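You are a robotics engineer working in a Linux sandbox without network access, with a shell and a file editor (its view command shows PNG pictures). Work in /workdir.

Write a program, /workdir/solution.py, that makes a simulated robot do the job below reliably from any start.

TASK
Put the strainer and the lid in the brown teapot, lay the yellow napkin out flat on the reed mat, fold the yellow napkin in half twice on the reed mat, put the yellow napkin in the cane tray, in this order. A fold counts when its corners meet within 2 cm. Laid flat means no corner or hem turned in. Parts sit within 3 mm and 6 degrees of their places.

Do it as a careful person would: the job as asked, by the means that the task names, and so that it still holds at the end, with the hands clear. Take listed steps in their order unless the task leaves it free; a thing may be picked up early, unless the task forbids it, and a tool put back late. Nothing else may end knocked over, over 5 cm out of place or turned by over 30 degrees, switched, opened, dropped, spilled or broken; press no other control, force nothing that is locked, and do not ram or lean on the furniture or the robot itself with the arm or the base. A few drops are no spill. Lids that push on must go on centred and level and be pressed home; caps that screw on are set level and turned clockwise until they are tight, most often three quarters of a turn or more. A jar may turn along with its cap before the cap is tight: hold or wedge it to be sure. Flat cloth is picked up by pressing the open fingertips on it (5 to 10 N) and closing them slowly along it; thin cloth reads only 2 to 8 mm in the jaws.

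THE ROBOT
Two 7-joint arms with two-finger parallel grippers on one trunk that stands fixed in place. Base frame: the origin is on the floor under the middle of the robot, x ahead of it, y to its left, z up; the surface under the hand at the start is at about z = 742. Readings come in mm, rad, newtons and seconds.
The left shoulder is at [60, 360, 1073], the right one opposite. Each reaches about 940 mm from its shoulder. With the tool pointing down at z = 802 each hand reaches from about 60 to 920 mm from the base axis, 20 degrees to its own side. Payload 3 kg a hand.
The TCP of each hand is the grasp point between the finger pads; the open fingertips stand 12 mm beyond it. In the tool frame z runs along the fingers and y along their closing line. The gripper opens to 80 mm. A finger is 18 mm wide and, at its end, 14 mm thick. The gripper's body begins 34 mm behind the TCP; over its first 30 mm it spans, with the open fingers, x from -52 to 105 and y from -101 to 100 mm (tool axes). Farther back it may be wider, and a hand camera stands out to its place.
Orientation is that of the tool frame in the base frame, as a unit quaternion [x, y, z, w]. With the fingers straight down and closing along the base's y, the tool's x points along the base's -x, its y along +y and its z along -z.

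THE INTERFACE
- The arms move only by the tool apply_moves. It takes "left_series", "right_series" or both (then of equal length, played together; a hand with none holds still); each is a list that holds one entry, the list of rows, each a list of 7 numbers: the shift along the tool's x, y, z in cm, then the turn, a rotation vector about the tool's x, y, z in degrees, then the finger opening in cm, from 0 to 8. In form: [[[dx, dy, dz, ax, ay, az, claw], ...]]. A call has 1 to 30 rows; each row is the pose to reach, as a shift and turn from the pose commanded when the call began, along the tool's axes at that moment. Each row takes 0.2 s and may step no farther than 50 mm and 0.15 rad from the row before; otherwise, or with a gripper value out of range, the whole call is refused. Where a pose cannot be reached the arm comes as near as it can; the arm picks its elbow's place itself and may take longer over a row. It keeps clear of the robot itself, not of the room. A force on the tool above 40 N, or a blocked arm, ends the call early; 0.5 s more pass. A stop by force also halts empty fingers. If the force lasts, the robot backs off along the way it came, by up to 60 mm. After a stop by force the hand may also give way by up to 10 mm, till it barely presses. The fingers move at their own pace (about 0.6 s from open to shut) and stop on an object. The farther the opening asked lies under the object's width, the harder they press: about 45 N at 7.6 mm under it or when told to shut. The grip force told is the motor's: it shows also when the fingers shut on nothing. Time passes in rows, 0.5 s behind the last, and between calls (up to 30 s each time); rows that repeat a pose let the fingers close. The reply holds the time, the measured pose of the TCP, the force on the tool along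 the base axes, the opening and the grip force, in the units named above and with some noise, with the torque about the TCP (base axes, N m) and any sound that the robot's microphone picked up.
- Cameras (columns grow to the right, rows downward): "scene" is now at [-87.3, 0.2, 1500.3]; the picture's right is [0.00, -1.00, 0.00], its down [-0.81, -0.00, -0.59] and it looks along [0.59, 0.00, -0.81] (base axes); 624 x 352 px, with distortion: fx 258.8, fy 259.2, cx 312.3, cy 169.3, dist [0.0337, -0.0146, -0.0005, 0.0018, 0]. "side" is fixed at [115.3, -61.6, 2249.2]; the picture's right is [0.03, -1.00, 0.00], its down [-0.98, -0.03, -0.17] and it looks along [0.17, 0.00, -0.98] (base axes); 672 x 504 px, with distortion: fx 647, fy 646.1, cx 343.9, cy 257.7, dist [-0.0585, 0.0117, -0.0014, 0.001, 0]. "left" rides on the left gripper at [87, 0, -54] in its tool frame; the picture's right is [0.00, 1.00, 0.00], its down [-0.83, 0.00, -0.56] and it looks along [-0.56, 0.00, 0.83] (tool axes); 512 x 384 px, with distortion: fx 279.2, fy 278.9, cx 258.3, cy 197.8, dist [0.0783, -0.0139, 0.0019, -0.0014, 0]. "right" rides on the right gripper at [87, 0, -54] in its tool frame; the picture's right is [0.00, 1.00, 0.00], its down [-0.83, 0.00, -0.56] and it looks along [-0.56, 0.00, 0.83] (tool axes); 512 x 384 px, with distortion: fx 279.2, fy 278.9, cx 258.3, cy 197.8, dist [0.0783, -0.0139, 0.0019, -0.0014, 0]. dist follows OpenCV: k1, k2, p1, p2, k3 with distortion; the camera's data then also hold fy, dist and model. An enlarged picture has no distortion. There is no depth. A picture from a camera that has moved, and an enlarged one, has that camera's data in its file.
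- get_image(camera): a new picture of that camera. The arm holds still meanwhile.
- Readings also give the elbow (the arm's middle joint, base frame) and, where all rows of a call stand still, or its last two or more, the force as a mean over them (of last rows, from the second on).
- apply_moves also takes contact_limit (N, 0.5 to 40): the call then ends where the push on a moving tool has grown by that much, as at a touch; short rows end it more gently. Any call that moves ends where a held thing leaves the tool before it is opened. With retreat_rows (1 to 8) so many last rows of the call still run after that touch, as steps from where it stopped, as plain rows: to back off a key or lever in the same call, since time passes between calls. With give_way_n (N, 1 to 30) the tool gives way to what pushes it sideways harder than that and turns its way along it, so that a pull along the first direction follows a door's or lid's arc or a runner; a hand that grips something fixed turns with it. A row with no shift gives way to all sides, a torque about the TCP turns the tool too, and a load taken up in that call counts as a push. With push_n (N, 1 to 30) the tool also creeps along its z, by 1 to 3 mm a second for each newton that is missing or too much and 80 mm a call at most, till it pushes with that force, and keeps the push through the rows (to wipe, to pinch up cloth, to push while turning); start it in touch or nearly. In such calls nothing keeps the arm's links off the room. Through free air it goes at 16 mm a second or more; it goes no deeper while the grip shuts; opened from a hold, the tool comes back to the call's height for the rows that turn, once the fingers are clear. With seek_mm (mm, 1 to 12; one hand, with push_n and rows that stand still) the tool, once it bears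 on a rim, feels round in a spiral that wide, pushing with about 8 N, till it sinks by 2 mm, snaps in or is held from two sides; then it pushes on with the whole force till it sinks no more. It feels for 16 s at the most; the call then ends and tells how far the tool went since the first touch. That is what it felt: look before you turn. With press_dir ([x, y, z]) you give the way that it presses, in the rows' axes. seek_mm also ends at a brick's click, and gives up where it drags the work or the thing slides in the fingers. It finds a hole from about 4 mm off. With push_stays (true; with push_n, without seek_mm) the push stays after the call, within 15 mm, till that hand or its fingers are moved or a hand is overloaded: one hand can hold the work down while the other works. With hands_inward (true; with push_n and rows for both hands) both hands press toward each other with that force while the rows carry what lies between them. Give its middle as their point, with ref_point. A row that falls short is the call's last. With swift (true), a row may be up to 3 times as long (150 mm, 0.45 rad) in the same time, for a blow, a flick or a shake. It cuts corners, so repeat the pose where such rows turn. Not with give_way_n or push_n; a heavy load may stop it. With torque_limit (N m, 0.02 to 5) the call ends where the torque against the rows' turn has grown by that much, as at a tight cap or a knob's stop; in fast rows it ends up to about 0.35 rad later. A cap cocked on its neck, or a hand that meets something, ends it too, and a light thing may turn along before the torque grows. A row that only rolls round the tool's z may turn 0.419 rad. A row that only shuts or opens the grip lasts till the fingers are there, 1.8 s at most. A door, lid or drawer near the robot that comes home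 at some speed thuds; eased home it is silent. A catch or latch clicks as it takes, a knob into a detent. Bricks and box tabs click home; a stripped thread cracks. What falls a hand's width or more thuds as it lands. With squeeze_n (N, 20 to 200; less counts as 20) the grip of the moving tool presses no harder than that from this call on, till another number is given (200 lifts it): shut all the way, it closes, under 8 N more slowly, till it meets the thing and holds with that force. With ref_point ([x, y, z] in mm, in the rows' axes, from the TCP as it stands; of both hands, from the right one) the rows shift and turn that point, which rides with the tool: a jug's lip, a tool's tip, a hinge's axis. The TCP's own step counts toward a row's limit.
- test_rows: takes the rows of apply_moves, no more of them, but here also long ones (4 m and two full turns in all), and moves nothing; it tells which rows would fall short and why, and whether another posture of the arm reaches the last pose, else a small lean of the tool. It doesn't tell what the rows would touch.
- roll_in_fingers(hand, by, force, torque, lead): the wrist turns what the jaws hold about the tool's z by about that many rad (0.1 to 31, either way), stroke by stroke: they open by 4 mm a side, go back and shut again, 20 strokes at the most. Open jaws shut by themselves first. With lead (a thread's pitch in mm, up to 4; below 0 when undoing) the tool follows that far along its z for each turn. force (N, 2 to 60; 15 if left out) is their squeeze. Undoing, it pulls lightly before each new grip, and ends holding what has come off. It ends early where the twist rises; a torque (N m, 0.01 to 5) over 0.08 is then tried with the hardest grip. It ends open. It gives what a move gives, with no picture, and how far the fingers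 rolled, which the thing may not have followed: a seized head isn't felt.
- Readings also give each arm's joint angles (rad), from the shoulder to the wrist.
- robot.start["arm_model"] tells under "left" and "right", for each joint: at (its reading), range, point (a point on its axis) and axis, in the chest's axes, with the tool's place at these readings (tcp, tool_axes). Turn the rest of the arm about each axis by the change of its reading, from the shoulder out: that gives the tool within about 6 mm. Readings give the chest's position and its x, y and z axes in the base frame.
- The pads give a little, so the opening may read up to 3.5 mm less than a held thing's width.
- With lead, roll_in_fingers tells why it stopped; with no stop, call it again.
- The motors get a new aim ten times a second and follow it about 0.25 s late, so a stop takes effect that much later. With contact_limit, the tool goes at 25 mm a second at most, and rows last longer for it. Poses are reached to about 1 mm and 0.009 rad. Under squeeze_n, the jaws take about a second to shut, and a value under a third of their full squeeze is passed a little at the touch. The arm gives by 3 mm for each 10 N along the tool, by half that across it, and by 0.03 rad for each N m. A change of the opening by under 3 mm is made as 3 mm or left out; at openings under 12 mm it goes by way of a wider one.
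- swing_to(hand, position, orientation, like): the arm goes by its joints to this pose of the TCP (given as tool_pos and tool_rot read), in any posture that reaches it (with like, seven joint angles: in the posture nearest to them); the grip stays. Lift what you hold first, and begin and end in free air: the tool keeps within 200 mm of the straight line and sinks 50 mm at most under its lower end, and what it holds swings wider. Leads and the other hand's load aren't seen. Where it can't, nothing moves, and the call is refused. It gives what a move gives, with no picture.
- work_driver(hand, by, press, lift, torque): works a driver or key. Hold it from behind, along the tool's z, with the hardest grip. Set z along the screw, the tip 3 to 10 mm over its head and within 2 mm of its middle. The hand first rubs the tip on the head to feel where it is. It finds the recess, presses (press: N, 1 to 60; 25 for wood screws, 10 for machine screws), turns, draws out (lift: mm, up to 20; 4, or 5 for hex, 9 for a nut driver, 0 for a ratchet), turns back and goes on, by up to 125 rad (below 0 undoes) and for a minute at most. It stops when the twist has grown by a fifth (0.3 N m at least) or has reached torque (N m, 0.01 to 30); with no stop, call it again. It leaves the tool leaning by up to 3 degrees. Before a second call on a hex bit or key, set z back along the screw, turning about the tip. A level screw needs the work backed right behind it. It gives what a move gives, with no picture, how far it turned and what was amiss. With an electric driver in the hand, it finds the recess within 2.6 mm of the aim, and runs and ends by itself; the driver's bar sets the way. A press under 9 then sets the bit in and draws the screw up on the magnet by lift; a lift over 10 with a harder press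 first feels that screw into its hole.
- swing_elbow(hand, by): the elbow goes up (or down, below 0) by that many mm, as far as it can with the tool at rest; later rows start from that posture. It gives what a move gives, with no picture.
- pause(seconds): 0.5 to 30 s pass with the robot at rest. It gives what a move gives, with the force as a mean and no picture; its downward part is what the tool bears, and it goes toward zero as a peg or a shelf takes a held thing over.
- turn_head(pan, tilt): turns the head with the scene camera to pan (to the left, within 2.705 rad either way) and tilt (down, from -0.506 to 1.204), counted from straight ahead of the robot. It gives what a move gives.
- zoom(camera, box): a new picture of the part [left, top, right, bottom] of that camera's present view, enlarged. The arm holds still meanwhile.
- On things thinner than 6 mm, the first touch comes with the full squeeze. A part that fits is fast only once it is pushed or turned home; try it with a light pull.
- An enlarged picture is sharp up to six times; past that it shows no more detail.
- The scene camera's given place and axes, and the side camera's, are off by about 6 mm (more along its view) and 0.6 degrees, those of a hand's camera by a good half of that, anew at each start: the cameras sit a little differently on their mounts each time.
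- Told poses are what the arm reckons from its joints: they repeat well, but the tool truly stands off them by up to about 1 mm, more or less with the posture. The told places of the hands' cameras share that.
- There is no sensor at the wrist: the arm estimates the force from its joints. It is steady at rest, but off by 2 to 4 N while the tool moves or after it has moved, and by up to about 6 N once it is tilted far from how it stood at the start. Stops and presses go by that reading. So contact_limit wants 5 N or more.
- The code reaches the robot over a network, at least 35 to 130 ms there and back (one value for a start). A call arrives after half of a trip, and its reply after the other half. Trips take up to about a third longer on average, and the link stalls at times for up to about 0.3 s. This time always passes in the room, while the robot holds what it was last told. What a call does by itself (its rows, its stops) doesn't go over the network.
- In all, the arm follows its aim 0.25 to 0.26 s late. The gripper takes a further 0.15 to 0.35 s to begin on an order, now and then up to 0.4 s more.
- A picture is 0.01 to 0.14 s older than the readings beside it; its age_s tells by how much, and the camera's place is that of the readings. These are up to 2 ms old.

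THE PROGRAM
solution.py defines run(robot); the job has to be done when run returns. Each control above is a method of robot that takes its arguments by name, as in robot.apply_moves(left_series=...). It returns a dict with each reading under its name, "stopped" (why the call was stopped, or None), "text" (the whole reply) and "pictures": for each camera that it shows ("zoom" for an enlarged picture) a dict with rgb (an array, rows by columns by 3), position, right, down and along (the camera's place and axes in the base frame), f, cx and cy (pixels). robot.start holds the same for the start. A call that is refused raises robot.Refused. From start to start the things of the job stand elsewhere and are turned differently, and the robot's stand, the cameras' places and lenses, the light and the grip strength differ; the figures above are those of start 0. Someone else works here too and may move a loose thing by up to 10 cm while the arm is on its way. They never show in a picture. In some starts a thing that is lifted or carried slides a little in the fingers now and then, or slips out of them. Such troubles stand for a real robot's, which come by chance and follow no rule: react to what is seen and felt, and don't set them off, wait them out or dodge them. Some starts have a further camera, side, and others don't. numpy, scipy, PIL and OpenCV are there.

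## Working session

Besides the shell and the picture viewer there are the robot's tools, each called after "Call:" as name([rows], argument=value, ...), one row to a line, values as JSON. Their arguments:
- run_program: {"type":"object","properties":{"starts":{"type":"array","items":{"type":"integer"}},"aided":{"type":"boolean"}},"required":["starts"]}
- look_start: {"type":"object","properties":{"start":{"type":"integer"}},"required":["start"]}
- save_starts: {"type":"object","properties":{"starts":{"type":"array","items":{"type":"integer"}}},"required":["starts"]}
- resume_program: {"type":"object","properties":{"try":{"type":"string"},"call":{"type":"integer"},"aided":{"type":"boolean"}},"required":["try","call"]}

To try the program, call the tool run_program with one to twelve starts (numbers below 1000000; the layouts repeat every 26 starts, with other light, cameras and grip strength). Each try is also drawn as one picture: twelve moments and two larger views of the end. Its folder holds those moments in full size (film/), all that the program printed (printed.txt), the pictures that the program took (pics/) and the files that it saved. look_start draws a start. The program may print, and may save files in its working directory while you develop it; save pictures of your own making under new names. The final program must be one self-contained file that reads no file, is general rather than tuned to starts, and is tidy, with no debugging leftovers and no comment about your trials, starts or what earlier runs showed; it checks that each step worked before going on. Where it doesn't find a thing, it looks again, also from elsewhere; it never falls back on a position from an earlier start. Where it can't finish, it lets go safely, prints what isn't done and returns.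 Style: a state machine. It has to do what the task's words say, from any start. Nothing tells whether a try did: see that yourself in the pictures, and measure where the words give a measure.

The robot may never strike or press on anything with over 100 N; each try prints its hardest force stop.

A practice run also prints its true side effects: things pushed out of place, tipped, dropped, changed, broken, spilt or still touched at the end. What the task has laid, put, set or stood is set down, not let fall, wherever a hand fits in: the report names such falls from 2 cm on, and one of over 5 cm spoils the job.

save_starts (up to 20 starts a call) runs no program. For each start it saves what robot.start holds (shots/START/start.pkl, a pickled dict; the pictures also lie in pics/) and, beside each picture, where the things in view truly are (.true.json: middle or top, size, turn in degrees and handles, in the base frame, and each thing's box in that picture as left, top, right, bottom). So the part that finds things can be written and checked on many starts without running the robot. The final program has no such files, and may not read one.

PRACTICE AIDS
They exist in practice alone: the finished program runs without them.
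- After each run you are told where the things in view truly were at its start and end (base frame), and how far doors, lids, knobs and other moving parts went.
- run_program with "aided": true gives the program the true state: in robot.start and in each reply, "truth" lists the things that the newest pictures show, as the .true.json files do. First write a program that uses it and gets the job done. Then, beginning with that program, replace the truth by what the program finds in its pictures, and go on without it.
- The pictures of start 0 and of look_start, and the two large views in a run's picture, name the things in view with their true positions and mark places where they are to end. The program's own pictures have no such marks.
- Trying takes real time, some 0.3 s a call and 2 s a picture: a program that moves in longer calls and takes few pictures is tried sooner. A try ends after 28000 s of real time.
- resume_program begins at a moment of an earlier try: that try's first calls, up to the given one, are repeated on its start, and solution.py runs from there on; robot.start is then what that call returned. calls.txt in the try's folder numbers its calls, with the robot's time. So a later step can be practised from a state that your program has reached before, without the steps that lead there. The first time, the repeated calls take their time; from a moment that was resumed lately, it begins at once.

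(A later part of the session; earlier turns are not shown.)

```bash
cd /workdir; cat dev/p_outline.py; cat dev/d_log.py dev/d_draw.py; cat tools/common.py; cat /tmp/a.py
```

```text
# ---------------------------------------------------------------- seeing the napkin

HEM_INSET = (15, 36)      # mm between a hem and the check line beside it


def tint(rgb):
    """Red over green and green over blue, as logarithms: shading drops out of both."""
    light = np.log(np.asarray(rgb, np.float32) + 4)
    return light[..., :2] - light[..., 1:]


def disc(radius):
    return cv2.getStructuringElement(cv2.MORPH_ELLIPSE, (2 * int(radius) + 1,) * 2)


def runs(flags):
    """First index and length of each stretch of true values in a ring."""
    if flags.all():
        return [(0, len(flags))]
    shift = int(np.argmin(flags))
    steps = np.flatnonzero(np.diff(np.r_[np.roll(flags, -shift), False].astype(int))) + 1
    return [((a + shift) % len(flags), b - a) for a, b in zip(steps[::2], steps[1::2])]


class Hem:
    """A stretch of the outline that is the napkin's own edge; the cloth lies to its left."""

    def __init__(self, points, inset):
        self.points, self.inset = points, inset
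        self.length = float(len(points) - 1)
        self.direction = unit(points[-1] - points[0])
        self.corner = [False, False]

    def spot(self, distance):
        """The point that far from the hem's beginning, and the hem's direction there."""
        last = len(self.points) - 1
        i = int(np.clip(distance, 0, last))
        direction = unit(self.points[min(i + 20, last)] - self.points[max(i - 20, 0)])
        return self.points[i] + (distance - i) * direction, direction


class Outline:
    """The napkin in a plan: its edge (one point a millimetre, anticlockwise), check lines and hems."""

    def __init__(self, plan, white):
        self.plan = plan
        red, yellow = np.moveaxis(cv2.GaussianBlur(tint(plan.rgb), (0, 0), 0.7) - white, -1, 0)
        pure = ((yellow > 0.56) & (red > 0.03) & (red < 0.25) & plan.seen).astype(np.uint8)
        pure = cv2.morphologyEx(pure, cv2.MORPH_OPEN, disc(2 / plan.scale))
        cloth = (yellow + 2 * red > 0.55) & (yellow > 0.22) & plan.seen & (cv2.dilate(pure, disc(9 / plan.scale)) > 0)
        cloth = cv2.morphologyEx(cloth.astype(np.uint8), cv2.MORPH_CLOSE, disc(2 / plan.scale))
        rims = cv2.findContours(cloth, cv2.RETR_EXTERNAL, cv2.CHAIN_APPROX_NONE)[0]
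        rim = max(rims, key=cv2.contourArea, default=None)
        self.area = 0.0 if rim is None else cv2.contourArea(rim) * plan.scale ** 2
        self.found = self.area > 3000
        if not self.found:
            return
        self.mask = cv2.drawContours(np.zeros_like(cloth), [rim], -1, 1, -1)
        self.whole = bool(cv2.erode(plan.seen.astype(np.uint8), disc(3), borderValue=0)[self.mask > 0].all())
        self.middle = plan.points(np.argwhere(self.mask)[:, ::-1]).mean(0)
        self.lines = ((red - np.median(red[self.mask > 0])) * cv2.erode(self.mask, disc(2))).astype(np.float32)
        edge = gaussian_filter1d(plan.points(rim[:, 0]), 1.5, axis=0, mode="wrap")
        if cv2.contourArea(edge.astype(np.float32), True) < 0:
            edge = edge[::-1]
        edge = np.r_[edge, edge[:1]]
        walked = np.r_[0, np.cumsum(np.linalg.norm(np.diff(edge, axis=0), axis=1))]
        self.edge = np.stack([np.interp(np.arange(int(walked[-1])), walked, c) for c in edge.T], -1)
        self.hems = self.find_hems()

    def sample(self, image, points):
        uv = self.plan.pixels(points).astype(np.float32).reshape(-1, np.shape(points)[-2], 2)
        return cv2.remap(image, uv[..., 0], uv[..., 1], cv2.INTER_LINEAR).reshape(np.shape(points)[:-1])

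    def bends(self, reach):
        """The turn of the edge at each point, in degrees; positive where it juts out."""
        ahead, behind = np.roll(self.edge, -reach, 0) - self.edge, self.edge - np.roll(self.edge, reach, 0)
        return wrap(np.degrees(np.arctan2(ahead[:, 1], ahead[:, 0]) - np.arctan2(behind[:, 1], behind[:, 0])))

    def weave(self):
        """The direction of the check lines, as a vector at four times their angle."""
        lines = cv2.GaussianBlur(self.lines, (0, 0), 1.6)
        slope = cv2.Sobel(lines, -1, 0, 1) + 1j * cv2.Sobel(lines, -1, 1, 0)
        fourfold = slope ** 4 / (np.abs(slope) ** 2 + 1e-6) * cv2.erode(self.mask, disc(6))
        return [cv2.GaussianBlur(part.astype(np.float32), (0, 0), 8) for part in (fourfold.real, fourfold.imag)]

    def find_hems(self):
        """A hem has a check line running beside it at a steady distance; a fold seldom has."""
        edge, count = self.edge, len(self.edge)
        tangent = np.roll(edge, -8, 0) - np.roll(edge, 8, 0)
        inward = np.c_[-tangent[:, 1], tangent[:, 0]] / np.linalg.norm(tangent, axis=1, keepdims=True).clip(1e-6)
        depths = np.arange(8, 44)
        strip = self.sample(self.lines, edge[:, None] + depths[:, None] * inward[:, None])
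        strip = gaussian_filter1d(median_filter(strip, (15, 1), mode="wrap"), 1.5, axis=1)
        crest = (strip > 0.05) & (strip >= maximum_filter1d(strip, 7, axis=1))
        crest = maximum_filter1d(crest, 7, axis=1)
        real, imaginary = (self.sample(part, edge + 20 * inward) for part in self.weave())
        askew = wrap(np.degrees(np.arctan2(imaginary, real) - 4 * np.arctan2(tangent[:, 1], tangent[:, 0]))) / 4
        fit = (np.abs(self.bends(10)) < 40) & (np.abs(gaussian_filter1d(askew, 5, mode="wrap")) < 11)
        found = []
        for depth in range(*HEM_INSET):
            beside = minimum_filter1d(maximum_filter1d(crest[:, depth - depths[0]] & fit, 11, mode="wrap"), 11, mode="wrap")
            found += [(length, first, depth) for first, length in runs(beside) if length >= 20]
        taken, hems = np.zeros(count, bool), []
        for length, first, depth in sorted(found, reverse=True):
            index = np.arange(first, first + length) % count
            if taken[index].mean() > 0.3:
                continue
            taken[index] = True
            hem = Hem(edge[index], depth)
            for end, sign in ((0, -1), (1, 1)):
                tip, direction = hem.spot(end * hem.length)
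                beyond = (index[-end] + sign * np.arange(1, 22)) % count
                astray = np.abs((edge[beyond] - tip) @ across(direction)) > 2.0
                beyond = beyond[:np.argmax(astray) if astray.any() else len(beyond)]
                index = np.r_[index, beyond] if end else np.r_[beyond[::-1], index]
            hems.append(Hem(edge[index], depth))
        for one in hems:
            for other in hems:
                (end, out), (start, onward) = one.spot(one.length), other.spot(0)
                if dist(end, start) < 18 and abs(wrap(heading(onward) - heading(out)) - 90) < 22:
                    one.corner[1] = other.corner[0] = True
        return sorted(hems, key=lambda hem: -hem.length)
import os, time, pickle, re, json
np.set_printoptions(precision=1, suppress=True, linewidth=200)
T0=time.time(); LOG=open('log.txt','a'); START=int((re.findall(r'start(\d+)',os.getcwd()) or [0])[-1])
TRUTH={}; NCALL=[0]; NOW=[0.]
def log(*a):
    print(f'[{NCALL[0]} {NOW[0]:.0f}s {time.time()-T0:.0f}]',*a,file=LOG,flush=True)
def note_truth(r):
    for t in r.get('truth',[]): TRUTH[t['name']]=t
_call=Arms.call
def _logged(self,name,**a):
    NCALL[0]+=1
    r=_call(self,name,**a); note_truth(r); NOW[0]=r.get('t',NOW[0])
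    if r.get('stopped'): log('   STOP',name,r['stopped'][:150])
    if name=='apply_moves' and ('short' in r['text'] or 'sound' in r['text']): log('   TEXT',[l[:200] for l in r['text'].split('\n') if 'short' in l or 'sound' in l])
    return r
Arms.call=_logged
def state(arms,tag,hands=HANDS):
    n=TRUTH.get('yellow napkin')
    log(tag,*[f"{h[0].upper()} {arms.pose(h)[0]} F{arms.force(h)} o{arms.opening(h)} g{arms.grip(h)}" for h in hands],(np.array(n['own_corners'],int).tolist(),n['lies_open']) if n else '')
def draw_outline(o,truth=None,marks=(),text=''):
    im=o.plan.rgb[:,:,::-1].copy(); px=lambda p: np.round(o.plan.pixels(p)).astype(np.int32)
    if o.found:
        for h in o.hems:
            cv2.polylines(im,[px(h.points)],False,(255,0,0),2)
            for e in (0,1):
                if h.corner[e]: cv2.circle(im,tuple(px(h.points[-e]).tolist()),6,(255,0,255),2)
    if truth:
        for t in truth['own_corners']: cv2.circle(im,tuple(px(t).tolist()),3,(0,0,255) if t[2]<749 else (255,255,255),-1)
    for m in marks: cv2.drawMarker(im,tuple(px(m).tolist()),(0,0,0),cv2.MARKER_CROSS,12,2)
    im=np.ascontiguousarray(im[::-1,::-1]); cv2.putText(im,text,(4,im.shape[0]-8),0,0.8,(255,255,255),2)
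    return im
import sys, glob, pickle, numpy as np, cv2, re
def load(*parts):
    ns={}; exec(compile(''.join(open(f'/workdir/dev/{p}.py').read() for p in parts),'parts','exec'),ns); return ns
def mkview(ns,d):
    v=ns['View'].__new__(ns['View']); v.__dict__.update(d); return v
def sheet(ims,cols,out='/tmp/m.png',w=None):
    if w: ims=[cv2.resize(i,(w,int(w*i.shape[0]/i.shape[1])),interpolation=cv2.INTER_AREA) for i in ims]
    H=max(i.shape[0] for i in ims); W=max(i.shape[1] for i in ims); o=[]
    for i in ims:
        if i.ndim==2: i=np.dstack([i]*3)
        c=np.zeros((H,W,3),np.uint8); c[:i.shape[0],:i.shape[1]]=i; o.append(c)
    while len(o)%cols: o.append(o[0]*0)
    cv2.imwrite(out,np.vstack([np.hstack(o[k:k+cols]) for k in range(0,len(o),cols)]))
np.set_printoptions(precision=2, suppress=True, linewidth=200)
import sys,time; sys.path.insert(0,'/workdir/tools')
from common import *
ns=load('p_core','p_outline','d_draw'); out=[]
for f in sorted(glob.glob(f'/workdir/runs/006_start*/look*.pkl')):
    d=pickle.load(open(f,'rb'))
    v=mkview(ns,d['view']); p=ns['Plan'](v,np.array(d['truth']['centre']),np.array([190,230]),743)
    pm=ns['Plan'](v,np.array(d['mat']['top']),np.array([200,200]),742,4.); g=ns['tint'](pm.rgb[pm.seen])
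    ok=(g[:,1]<0.4)&(abs(g[:,0]-.03)<.2); w=np.median(g[ok],0)
    t=time.time(); o=ns['Outline'](p,w); t=time.time()-t
    out.append(ns['draw_outline'](o,d['truth'],text=' '.join(f'{h.length:.0f}/{h.inset}' for h in o.hems[:4])))
print(t); sheet(out,8,w=235)
```

```bash
cd /workdir; cat dev/e3.py; echo ------; cat dev/e4.py; cat tools/mont.py tools/rows.py
```

```text
TABLE=740.; MAT=742.
def look(arms,c,half=260):
    hand='left' if c[1]>0 else 'right'; other='right' if hand=='left' else 'left'
    yaw=0; R=tool(yaw,-24); cam=at([min(c[0]-10,640),c[1]],1170); p=cam-R@[87,0,-54]
    ways={hand:[(at(arms.aim[hand][0],max(arms.aim[hand][0][2],860)),),(p,R,80)],
          other:[(at(arms.aim[other][0],max(arms.aim[other][0][2],860)),),(at([450,c[1]+SIDE[other]*430],1000),tool(-SIDE[other]*45),80)]}
    ok=arms.move(ways)
    v=View(arms.call('get_image',camera=hand)['pictures'][hand])
    uv=v.pixels([at(np.array(c[:2])+half*np.array(s),MAT) for s in((1,1),(1,-1),(-1,1),(-1,-1))])
    lo=np.maximum(uv.min(0),0); hi=np.minimum(uv.max(0),v.size)
    z=View(arms.call('zoom',camera=hand,box=[int(x) for x in (*lo,*hi)])['pictures']['zoom'])
    pl=Plan(z,c,half+40,MAT+1)
    f=pl.rgb.astype(np.float32)+4; s=(np.minimum(f[...,0],f[...,1]*1.5)-f[...,2])/(f[...,0]+f[...,2])
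    m=((cv2.GaussianBlur(s,(0,0),0.8)>0.36)&pl.seen).astype(np.uint8)
    m[pl.points(np.stack(np.meshgrid(np.arange(m.shape[1]),np.arange(m.shape[0])),-1))[...,1]<TRUTH['reed mat']['top'][1]-225]=0
    m=cv2.morphologyEx(m,cv2.MORPH_OPEN,np.ones((3,3),np.uint8))
    cs=cv2.findContours(m,cv2.RETR_EXTERNAL,cv2.CHAIN_APPROX_NONE)[0]; C=max(cs,key=cv2.contourArea)
    P=pl.points(C[:,0]); im=pl.rgb[:,:,::-1].copy()
    pickle.dump(dict(view=z.__dict__,truth=TRUTH['yellow napkin'],c=c,mat=TRUTH['reed mat']),open(f'look{NCALL[0]:03d}.pkl','wb'))
    return P,pl,im,cv2.contourArea(C)
def leg(P,i,sg,tol=3.5):
    n=len(P); best=8
    for k in range(12,min(n//2,420),2):
        Q=P[(i+sg*np.arange(4,k))%n]; d=unit(Q[-1]-Q[0])
        if np.abs((Q-Q[0])@across(d)).max()>tol: break
        best=k
    return P[(i+sg*best)%n]
def pinch(arms,grips,var):
    # grips: hand -> (xy, yaw, tilt, width, z)
    pre={}
    for h,(q,yaw,tilt,w,z) in grips.items():
        zz=z+FINGERTIP*np.cos(np.radians(tilt))+9*abs(np.sin(np.radians(tilt)))
        pre[h]=[(at(q,zz+70),tool(yaw,tilt),w),(at(q,zz+5),)]
    ok=arms.move(pre); state(arms,f'pre {ok}',grips)
    if var%3==0:
        arms.move({h:[(None,)] for h in grips},rest=2,push_n=6); state(arms,'push',grips)
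        arms.move({h:[(None,None,0)] for h in grips},push_n=6); state(arms,'shut',grips)
    elif var%3==1:
        arms.move({h:[(arms.aim[h][0]-UP*5,)] for h in grips},step=3); state(arms,'down',grips)
        arms.move({h:[(None,None,0)] for h in grips}); state(arms,'shut',grips)
    else:
        arms.move({h:[(None,)] for h in grips},rest=2,push_n=6); state(arms,'push',grips)
        arms.move({h:[(None,None,0)] for h in grips}); state(arms,'shut',grips)
    arms.move({h:[(arms.aim[h][0]+UP*3,),(None,),(arms.aim[h][0]+UP*40,)] for h in grips}); state(arms,'lifted',grips)
    return all(arms.opening(h)>0.8 for h in grips)
def drop(arms,hs):
    arms.move({h:[(None,None,45)] for h in hs})
def run(robot):
    note_truth(robot.start); arms=Arms(robot); mat=np.array(TRUTH['reed mat']['top']); c=np.array(TRUTH['yellow napkin']['centre'])
    var=START; log('variant',var%3)
    surf=lambda q: MAT if (abs(q-mat[:2])<220).all() else TABLE
    for it in range(5):
        P,pl,im,area=look(arms,c); T=np.array(TRUTH['yellow napkin']['own_corners']); cen=P.mean(0); state(arms,f'look {it} area {area}',[])
        cands=[]
        for t in T:
            i=np.argmin(np.linalg.norm(P-t[:2],axis=1))
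            if dist(P[i],t[:2])<10 and t[2]<750:
                idx=(i+np.arange(-12,13))%len(P); i=idx[np.argmax((P[idx]-(P[(i-20)%len(P)]+P[(i+20)%len(P)])/2)@unit(P[i]-(P[(i-20)%len(P)]+P[(i+20)%len(P)])/2))]
                a,b=leg(P,i,1),leg(P,i,-1); ang=abs(wrap(heading(a-P[i])-heading(b-P[i])))
                log('  corner',P[i],t,round(dist(a,P[i])),round(dist(b,P[i])),round(ang))
                cv2.circle(im,tuple(int(x) for x in pl.pixels(P[i])),4,(0,0,255),1)
                if 70<ang<110: cands+= [(dist(a,P[i]),P[i],a,b),(dist(b,P[i]),P[i],b,a)]
        cv2.imwrite(f'plan{it}.png',im[::-1,::-1])
        if TRUTH['yellow napkin']['lies_open']>0.95 or it==4: break
        cands.sort(key=lambda x:-x[0])
        if it>0 and cands and cands[0][0]>125:
            L,C,E,O=cands[0]; d=unit(E-C); n=across(d); n*=np.sign(n@(O-C))
            full=L>245; L=min(L,285)
            qs=[C+d*14+n*14,C+d*(L-(14 if full else 10))+n*14]
            qs.sort(key=lambda q:-(q[1]+0.01*q[0])); hd=heading(qs[0]-qs[1]); span=dist(*qs); tilt=15 if span<200 else 0
            log('two',qs,hd,span)
            if not pinch(arms,{'left':(qs[0],hd-180,tilt,40,surf(qs[0])),'right':(qs[1],hd,tilt,40,surf(qs[1]))},var):
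                drop(arms,HANDS); continue
            m0=(qs[0]+qs[1])/2; yc=np.clip(0,mat[1]-60,mat[1]+60); xn=mat[0]-220+30
            way=[(at(m0,MAT+200),hd),(at([xn+300,yc],MAT+(310 if full else 350)),90),(at([xn+130,yc],MAT+110),90),(at([xn+50,yc],MAT+35),90),(at([xn,yc],MAT+20),90)]
            W={}
            for h in HANDS:
                W[h]=[]
                for p,a in way:
                    q=p+SIDE[h]*at(along(a),0)*span/2; W[h].append((q,arms.leaned(h,q,tool(a-180 if h=='left' else a,tilt))))
            ok=arms.move({h:w[:2] for h,w in W.items()},rest=2); state(arms,f'hang {ok}')
            arms.call('get_image',camera='scene')
            ok=arms.move({h:w[2:] for h,w in W.items()},step=35); state(arms,f'laid {ok}')
            drop(arms,HANDS); c=at([xn+140,yc],MAT)
        else:
            if cands and it>0:
                k=max(cands,key=lambda k:dist(k[1],cen)); C=k[1]; d=unit(unit(k[2]-C)+unit(k[3]-C))
            else:
                C=P[np.argmax(np.linalg.norm(P-cen,axis=1))]; near=P[np.linalg.norm(P-C,axis=1)<35]; d=unit(near.mean(0)-C)
            q=C+d*22; b=arms.bearing('left',q); yaw=b+(heading(d)-b+90)%180-90
            log('one',q,yaw)
            if not pinch(arms,{'left':(q,yaw,0,48,surf(q))},var):
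                drop(arms,['left']); continue
            x=min(mat[0]-40,560); y0=max(mat[1]-130,-170)
            way=[at(q,1000),at([x,y0],1165),at([x,y0+200],900),at([x,y0+340],790),at([x,y0+430],765)]
            W=[(p,arms.leaned('left',p,tool(yaw if k==0 else -10))) for k,p in enumerate(way)]
            ok=arms.move({'left':W[:2],'right':[(at([400,-520],1050),tool(0))]},rest=2); state(arms,f'hang {ok}',['left'])
            ok=arms.move({'left':W[2:]}); state(arms,f'laid {ok}',['left'])
            drop(arms,['left']); c=at([x,y0+220],MAT)
------
MAT=742.
def snap(arms,tag,P):
    v=View(arms.call('get_image',camera='left')['pictures']['left']); u=v.pixels(P); r=55*v.focal[0]/((P-v.position)@v.axes[2])
    box=np.array([u[0]-r*4/3,u[1]-r,u[0]+r*4/3,u[1]+r]); box=np.clip(box,0,[512,384,512,384])
    z=arms.call('zoom',camera='left',box=[int(x) for x in box])['pictures']['zoom']['rgb']
    cv2.imwrite(f'snap{NCALL[0]:03d}_{tag}.png',z[:,:,::-1]); state(arms,tag,['right'])
def run(robot):
    note_truth(robot.start); arms=Arms(robot)
    arms.move({'right':[(at([450,-450],1000),tool(45),40)],'left':[(at([380,150],900),tool(-90,25),80),(at([372,30],800),tool(-90,25),80)]})
    snap(arms,'stand',at([372,-80],750)); arms.call('pause',seconds=2); snap(arms,'stand2',at([372,-80],750))
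    q=np.array([628.,-81.]); P=at(q,755)
    # pinch on the far hem at its corner, closing along x; the left camera looks along the hem
    arms.move({'left':[(at([380,100],900),),(at([635,90],900),),(at([635,70],800),tool(-90,25))],'right':[(at([500,-300],900),),(at(q,830),tool(90)),(at(q,758),)]})
    snap(arms,'pre',P)
    arms.move({'right':[(at(q,753),)]},step=3); snap(arms,'down',P)
    arms.move({'right':[(None,None,20)]}); snap(arms,'half',P)
    arms.move({'right':[(None,None,0)]}); snap(arms,'shut',P)
    arms.move({'right':[(at(q,785),)]}); snap(arms,'up',P)
    arms.move({'right':[(at(q,759),)]}); snap(arms,'back',P)
    arms.move({'right':[(None,None,40)]}); snap(arms,'open',P)
    arms.move({'right':[(at(q,820),)]}); snap(arms,'clear',P)
    arms.move({'right':[(at(q+[-15,0],757),None,40),(at(q+[55,0],757),),(at(q+[55,0],820),)]},step=20); snap(arms,'swept',P)
    arms.call('pause',seconds=2); snap(arms,'later',P)
import sys, cv2, numpy as np, os
# mont.py out cols width files...
out,cols,w=sys.argv[1],int(sys.argv[2]),int(sys.argv[3]); ims=[]
for f in sys.argv[4:]:
    im=cv2.imread(f); h=int(w*0.75); s=min(w/im.shape[1],h/im.shape[0]); im=cv2.resize(im,None,fx=s,fy=s,interpolation=cv2.INTER_AREA if s<1 else cv2.INTER_CUBIC)
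    c=np.zeros((h,w,3),np.uint8); c[:im.shape[0],:im.shape[1]]=im[:h,:w]
    cv2.putText(c,os.path.basename(f)[:-4],(3,14),0,0.45,(255,255,255),1); ims.append(c)
while len(ims)%cols: ims.append(ims[0]*0)
cv2.imwrite(out,np.vstack([np.hstack(ims[i:i+cols]) for i in range(0,len(ims),cols)]))
import sys, glob, cv2, numpy as np, re
# rows.py out run pattern size maxcols [starts...]
out,run,pat,w,mc=sys.argv[1],sys.argv[2],sys.argv[3],int(sys.argv[4]),int(sys.argv[5]); only=sys.argv[6:]
rows=[]
for d in sorted(glob.glob(f'runs/{run}_*'),key=lambda d:int(re.findall(r'start(\d+)',d)[0])):
    s=re.findall(r'start(\d+)',d)[0]
    if only and s not in only: continue
    fs=sorted(glob.glob(d+'/'+pat))
    for k in range(0,len(fs),mc):
        r=np.zeros((w,w*mc,3),np.uint8)
        for i,f in enumerate(fs[k:k+mc]):
            im=cv2.imread(f); sc=w/max(im.shape[:2]); im=cv2.resize(im,None,fx=sc,fy=sc,interpolation=cv2.INTER_AREA)[:w,:w]
            r[:im.shape[0],i*w:i*w+im.shape[1]]=im; cv2.putText(r,s+':'+f.split('/')[-1][:-4],(i*w+2,12),0,0.42,(255,255,255),1)
        rows.append(r)
cv2.imwrite(out,np.vstack(rows))
```

```bash
cd /workdir; python tools/rows.py /tmp/m.png 006 'plan*.png' 300 5 0 1 3 5 9; ls runs/006_start9 runs/007_start9; cat runs/006_start9/log.txt | cut -c1-260 | head -70
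```

```text
runs/006_start9:
calls.txt
film
film.png
log.txt
look003.pkl
look013.pkl
look024.pkl
look035.pkl
look046.pkl
pics
plan0.png
plan1.png
plan2.png
plan3.png
plan4.png
printed.txt
solution.py

runs/007_start9:
calls.txt
film
film.png
log.txt
pics
printed.txt
snap003_stand.png
snap006_stand2.png
snap009_pre.png
snap012_down.png
snap015_half.png
snap018_shut.png
snap021_up.png
snap024_back.png
snap027_open.png
snap030_clear.png
snap033_swept.png
snap036_later.png
solution.py
[0 0s 0] variant 0
[3 2s 5] look 0 area 17447.0 ([[429, 308, 741], [483, 249, 741], [607, 260, 757], [477, 340, 777]], 0.23)
[3 2s 5]   corner [436. 304.] [429. 308. 741.] 25 28 102
[3 2s 5] one [614.6 298.1] 13.00280541262893
[4 5s 10] pre True L [615.  297.7 757.3] F[-2.5  0.4  0.5] o47.9 g0.1 ([[429, 308, 741], [483, 249, 741], [611, 261, 755], [481, 346, 786]], 0.23)
[5 6s 14] push L [615.3 297.7 753.1] F[-2.7  0.4  4.6] o47.9 g0.1 ([[429, 308, 741], [483, 249, 741], [614, 262, 752], [486, 349, 792]], 0.23)
[6 8s 25] shut L [615.7 298.3 753.1] F[-1.3 -0.1  6.9] o2.7 g9.5 ([[429, 308, 741], [483, 249, 741], [609, 283, 752], [492, 333, 784]], 0.21)
[7 10s 30] lifted L [614.9 298.  790.3] F[ 0.2 -1.9 -0.4] o2.4 g9.5 ([[429, 308, 741], [483, 249, 741], [617, 279, 769], [508, 369, 785]], 0.21)
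[8 15s 52] hang True L [ 522.4 -169.6 1162.6] F[-0.8 -0.5 -0.3] o2.4 g9.3 ([[490, -117, 847], [483, -115, 918], [523, -178, 1122], [509, -133, 980]], 0.1)
[9 18s 69] laid True L [523.8 259.5 762.3] F[-1.6 -0.6 -0.4] o2.4 g9.7 ([[484, -26, 743], [468, 63, 743], [518, 229, 752], [478, 105, 747]], 0.38)
[13 22s 81] look 1 area 33089.5 ([[484, -26, 743], [468, 62, 743], [516, 223, 753], [478, 104, 747]], 0.39)
[13 22s 81]   corner [488. -30.] [484. -26. 743.] 88 128 89
[13 22s 81] two [array([434.2,  75.5]), array([491.8, -10.6])] 123.81462337218703 103.58134659894446
[14 26s 85] pre True L [431.7  75.7 759.2] F[-0.8  0.4  1.7] o39.4 g0.1 R [491.3 -10.5 760.6] F[-0.1 -0.2  1.3] o40.1 g0.1 ([[484, -26, 743], [468, 62, 743], [516, 223, 754], [478, 105, 745]], 0.39)
[15 27s 89] push L [432.8  75.9 757.7] F[-2.5 -0.7  6. ] o39.4 g0.1 R [491.7  -9.3 757.3] F[-1.5 -1.2  7.6] o39.8 g0.1 ([[484, -26, 743], [469, 62, 743], [517, 223, 754], [479, 105, 744]], 0.39)
[16 28s 96] shut L [433.2  75.9 757.3] F[-2.1  1.1  4.1] o2.0 g24.8 R [491.2  -9.  757.4] F[-1.4 -0.8  5.8] o2.0 g25.2 ([[496, -16, 743], [465, 57, 743], [514, 217, 759], [470, 97, 744]], 0.36)
[17 30s 104] lifted L [433.   75.9 796. ] F[-1.  -0.3 -0.1] o2.0 g25.3 R [490.9  -9.7 794.9] F[-1.  -0.6 -0.1] o2.0 g24.6 ([[495, -17, 781], [466, 55, 743], [510, 216, 764], [464, 91, 754]], 0.35)
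[18 33s 124] hang True L [ 675.5   42.8 1090. ] F[-1.4  0.6  0.7] o2.0 g25.7 R [ 674.5  -62.1 1090. ] F[-1.6 -2.2 -0.6] o2.0 g24.9 ([[675, -70, 1076], [670, -64, 813], [688, 91, 772], [671, 22, 1012]], 0.13)
[20 37s 146] laid True L [374.6  41.6 761. ] F[-0.2 -0.7  1.9] o2.0 g25.3 R [374.8 -62.2 759.7] F[ 0.   0.  -0.3] o2.0 g25.2 ([[374, -70, 746], [635, -52, 743], [659, 154, 755], [453, 22, 748]], 0.6)
[24 43s 159] look 2 area 51110.0 ([[363, -72, 743], [635, -52, 743], [660, 154, 755], [455, 22, 745]], 0.62)
[24 43s 159]   corner [367. -71.] [363. -72. 743.] 158 122 90
[24 43s 159]   corner [635. -53.] [635. -52. 743.] 77 97 93
[24 43s 159] two [array([515., -57.]), array([381., -57.])] 0.0 134.0
[25 48s 164] pre True L [514.2 -57.3 760.2] F[-1.5  0.2  0.2] o40.1 g0.0 R [380.7 -57.8 758.9] F[-1.5  0.2 -0.4] o39.4 g0.2 ([[358, -72, 743], [635, -52, 743], [660, 154, 755], [455, 22, 745]], 0.62)
[26 49s 168] push L [514.  -57.4 757.2] F[0.4 1.2 7.3] o40.1 g0.1 R [381.9 -57.6 757. ] F[-3.4  0.1  5.2] o39.4 g0.0 ([[356, -71, 743], [635, -52, 743], [660, 154, 755], [455, 22, 745]], 0.62)
[27 50s 173] shut L [513.5 -57.2 757.2] F[-0.5 -0.7  6.1] o2.0 g25.2 R [382.4 -57.5 757.1] F[-1.5 -0.3  4.8] o2.0 g25.7 ([[351, -67, 747], [631, -56, 743], [656, 157, 755], [457, 14, 744]], 0.59)
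[28 52s 177] lifted L [513.5 -57.  794.4] F[-1.1 -2.3 -1.1] o2.0 g24.8 R [381.4 -58.1 795.2] F[-2.6  1.6 -1.5] o2.0 g25.2 ([[349, -66, 784], [614, -65, 743], [655, 158, 755], [459, 9, 744]], 0.57)
[29 56s 194] hang True L [ 676.    55.4 1089.2] F[-1.   0.8 -0.9] o2.0 g25.1 R [ 673.3  -75.9 1090.4] F[-0.5  0.4 -1.4] o2.0 g25.2 ([[682, -106, 1075], [684, 40, 999], [621, 129, 804], [648, -95, 809]], 0.12)
[31 60s 210] laid True L [375.   56.7 759.6] F[-1.9 -0.6  0.6] o2.0 g25.1 R [374.7 -77.7 759.5] F[ 0.3  1.  -0.3] o2.0 g25.5 ([[379, -110, 745], [446, 99, 757], [589, 155, 741], [641, -95, 743]], 0.66)
[35 66s 223] look 3 area 55616.0 ([[363, -105, 758], [457, 98, 758], [589, 155, 741], [641, -95, 743]], 0.67)
[35 66s 223]   corner [642. -94.] [641. -95. 743.] 158 157 94
[35 66s 223] two [array([625.2,  53.7]), array([627.7, -80.3])] 91.0877638403841 134.02847844613325
[36 70s 228] pre True L [624.3  54.2 757.8] F[-1.4 -1.3 -0.3] o39.8 g0.1 R [627.1 -80.3 759.2] F[-0.2  0.4  0. ] o40.1 g0.1 ([[363, -105, 758], [458, 97, 758], [588, 155, 741], [641, -96, 743]], 0.67)
[37 71s 233] push L [625.4  52.5 756.9] F[-0.7  1.9  6.9] o40.1 g0.2 R [628.1 -79.  757.5] F[-0.4 -1.3  6.4] o40.1 g0.5 ([[363, -105, 758], [458, 97, 758], [588, 155, 741], [641, -97, 743]], 0.67)
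[38 72s 239] shut L [625.3  52.4 757. ] F[-0.6  0.9  5.7] o2.0 g24.9 R [627.8 -78.7 757.5] F[ 1.4 -0.9  4.4] o2.0 g24.7 ([[388, -115, 757], [463, 99, 759], [593, 163, 741], [629, -94, 751]], 0.64)
[39 74s 243] lifted L [624.5  52.1 793.7] F[-3.   0.5  1.7] o2.0 g25.4 R [626.6 -79.  794.3] F[-0.8  0.2 -0.5] o2.0 g25.1 ([[388, -116, 757], [464, 99, 759], [597, 163, 741], [627, -94, 788]], 0.64)
[40 76s 255] hang True L [ 674.    56.6 1089. ] F[-1.1 -2.6 -0.1] o2.0 g25.3 R [ 674.7  -77.6 1088.8] F[-0.1  0.2  0.4] o2.0 g25.1 ([[681, -139, 837], [661, 108, 784], [722, 46, 1002], [675, -93, 1082]], 0.14)
[42 80s 272] laid True L [374.2  56.8 758.2] F[-0.1 -2.1  0.3] o2.0 g24.9 R [373.8 -77.7 759. ] F[0.7 2.4 1.8] o2.0 g25.2 ([[563, -161, 743], [590, 95, 743], [485, 80, 764], [374, -93, 752]], 0.68)
[46 86s 285] look 4 area 59218.0 ([[553, -166, 743], [591, 94, 743], [485, 81, 761], [386, -81, 754]], 0.7)
[46 86s 285]   corner [ 565. -167.] [ 553. -166.  743.] 169 73 85
[46 86s 285]   corner [597.  98.] [591.  94. 743.] 112 21 129
```

View /workdir/start0/pics/000_scene.png

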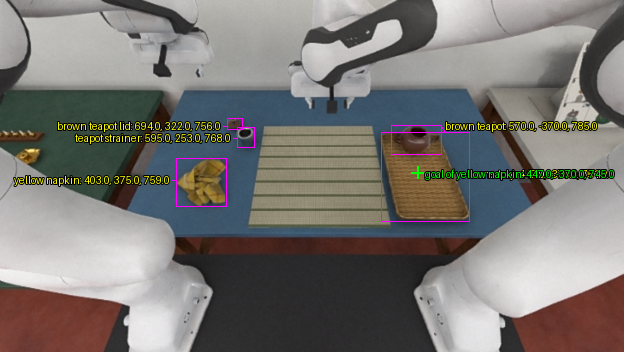

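View /tmp/m.png

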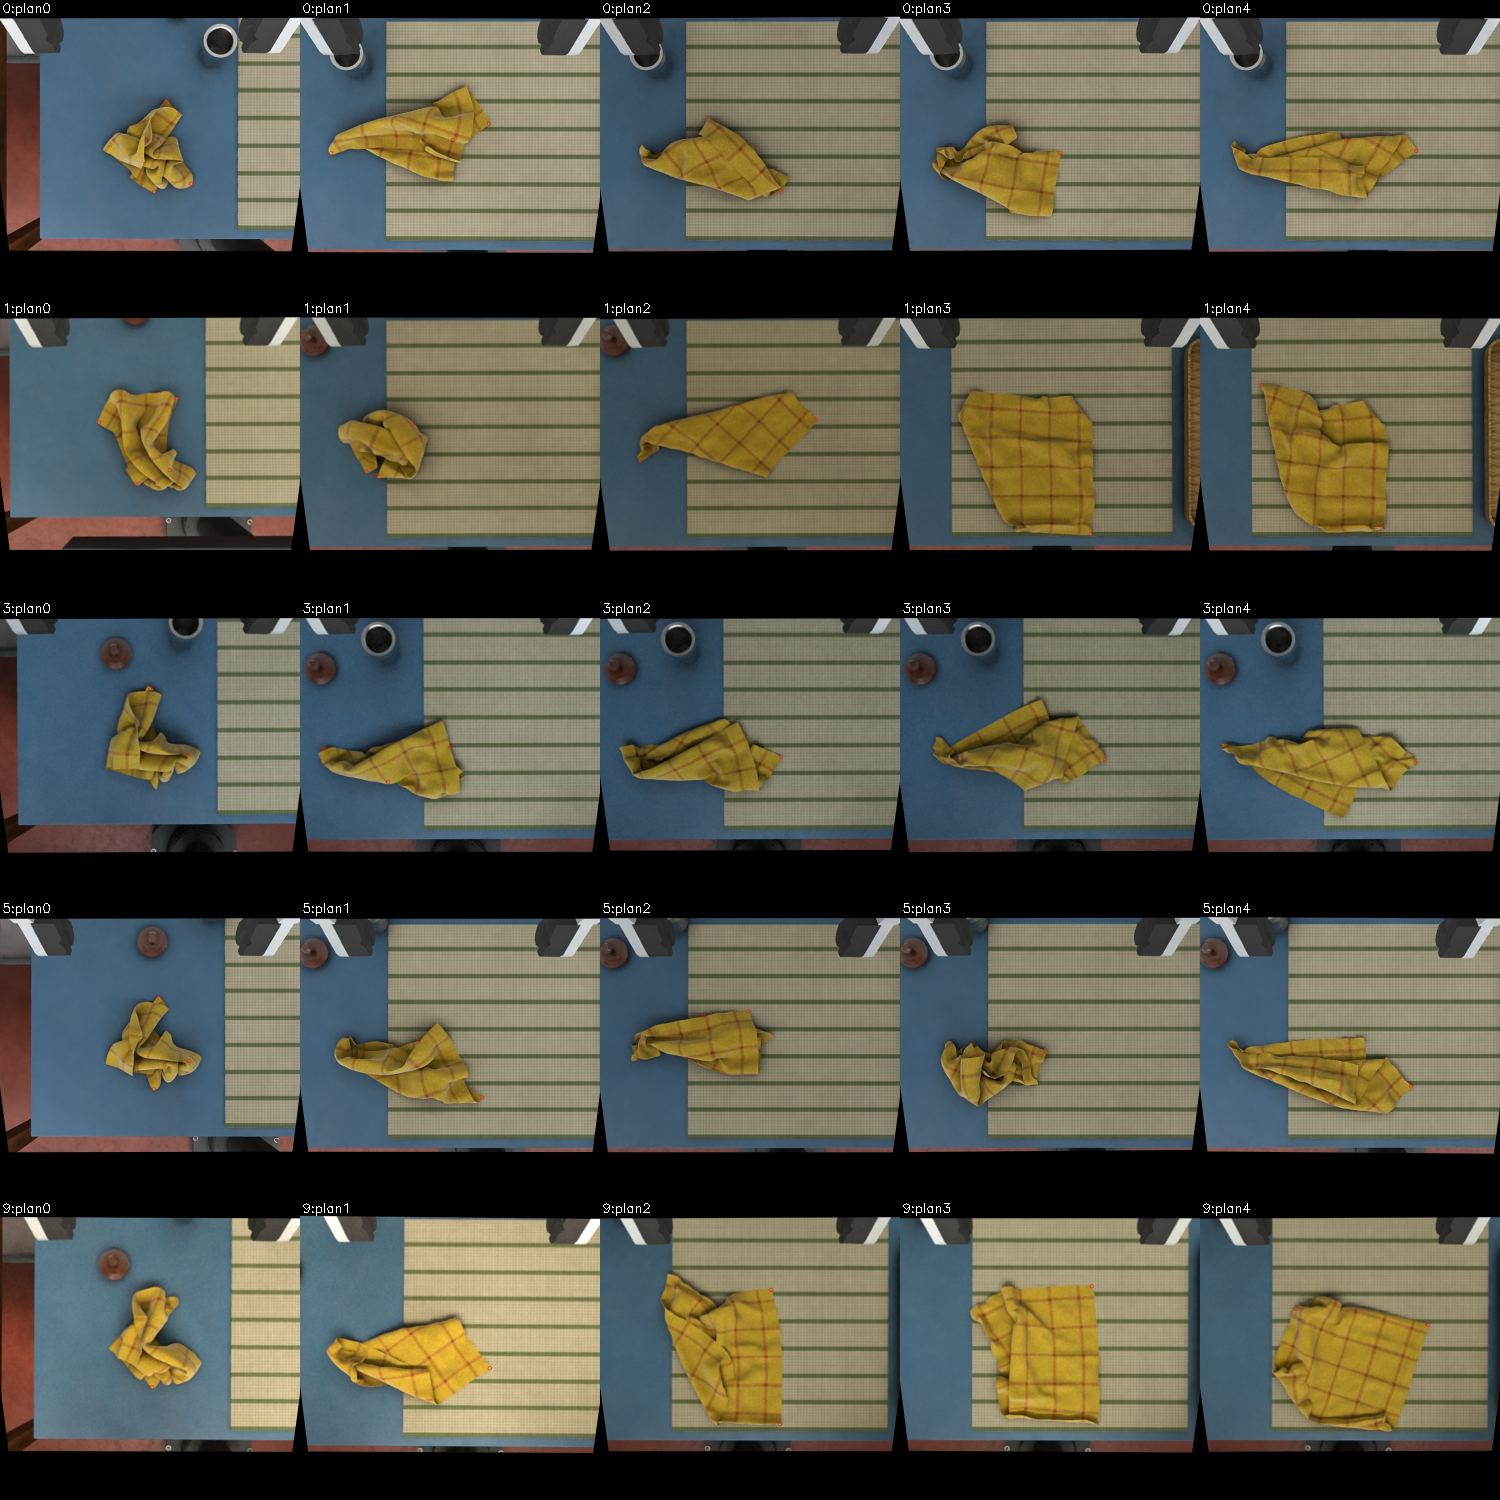

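```bash
cd /workdir; python tools/mont.py /tmp/m.png 4 380 runs/007_start9/snap*.png; cut -c1-200 runs/007_start9/log.txt
```

```text
[3 69s 224] stand R [ 450.4 -449.8  999. ] F[-0.4  0.9  1.6] o40.1 g0.1 ([[363, -105, 758], [457, 98, 758], [589, 155, 741], [641, -95, 743]], 0.67)
[6 72s 228] stand2 R [ 450.8 -450.5  998.7] F[ 0.1  0.  -0.5] o40.1 g0.0 ([[363, -105, 758], [457, 98, 758], [589, 155, 741], [641, -95, 743]], 0.67)
[9 76s 237] pre R [628.7 -80.2 758.2] F[0.2 0.  1.7] o40.1 g0.1 ([[363, -105, 758], [457, 98, 758], [589, 155, 741], [641, -95, 743]], 0.67)
[12 77s 243] down R [629.  -79.7 755.6] F[-0.5 -1.1  4.9] o40.1 g0.1 ([[363, -105, 758], [457, 98, 758], [589, 155, 741], [642, -95, 743]], 0.67)
[15 83s 263] half R [629.2 -79.3 755.5] F[-1.4 -0.7  5.7] o20.4 g0.5 ([[371, -110, 758], [458, 97, 758], [588, 156, 741], [638, -94, 743]], 0.67)
[18 89s 286] shut R [629.2 -79.2 755.5] F[ 0.1 -1.2  5.3] o2.7 g3.9 ([[378, -115, 758], [457, 98, 758], [588, 157, 741], [630, -94, 743]], 0.67)
[21 90s 292] up R [628.4 -80.2 785. ] F[-0.4 -0.4 -0.5] o2.4 g3.7 ([[377, -115, 757], [457, 98, 758], [588, 157, 741], [629, -95, 773]], 0.67)
[24 91s 298] back R [628.5 -80.  759.3] F[-1.6 -0.9 -0.4] o2.4 g3.3 ([[377, -115, 757], [457, 98, 758], [588, 157, 741], [629, -95, 747]], 0.67)
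[27 93s 303] open R [628.5 -80.  759.4] F[-1.7 -0.8 -0.4] o40.5 g0.0 ([[377, -115, 757], [457, 98, 758], [588, 157, 741], [644, -97, 744]], 0.68)
[30 94s 307] clear R [628.  -80.1 819.3] F[-0.1 -0.4  1. ] o40.5 g0.1 ([[377, -115, 757], [457, 98, 758], [588, 157, 741], [644, -97, 744]], 0.68)
[33 97s 316] swept R [683.3 -79.9 820.5] F[-0.9 -1.8 -0.7] o40.5 g0.1 ([[377, -115, 757], [457, 98, 758], [588, 157, 741], [654, -96, 743]], 0.69)
[36 100s 321] later R [683.6 -79.9 820.6] F[-1.  -1.8 -0.8] o40.5 g0.1 ([[377, -115, 757], [457, 98, 758], [588, 157, 741], [654, -96, 743]], 0.69)
```

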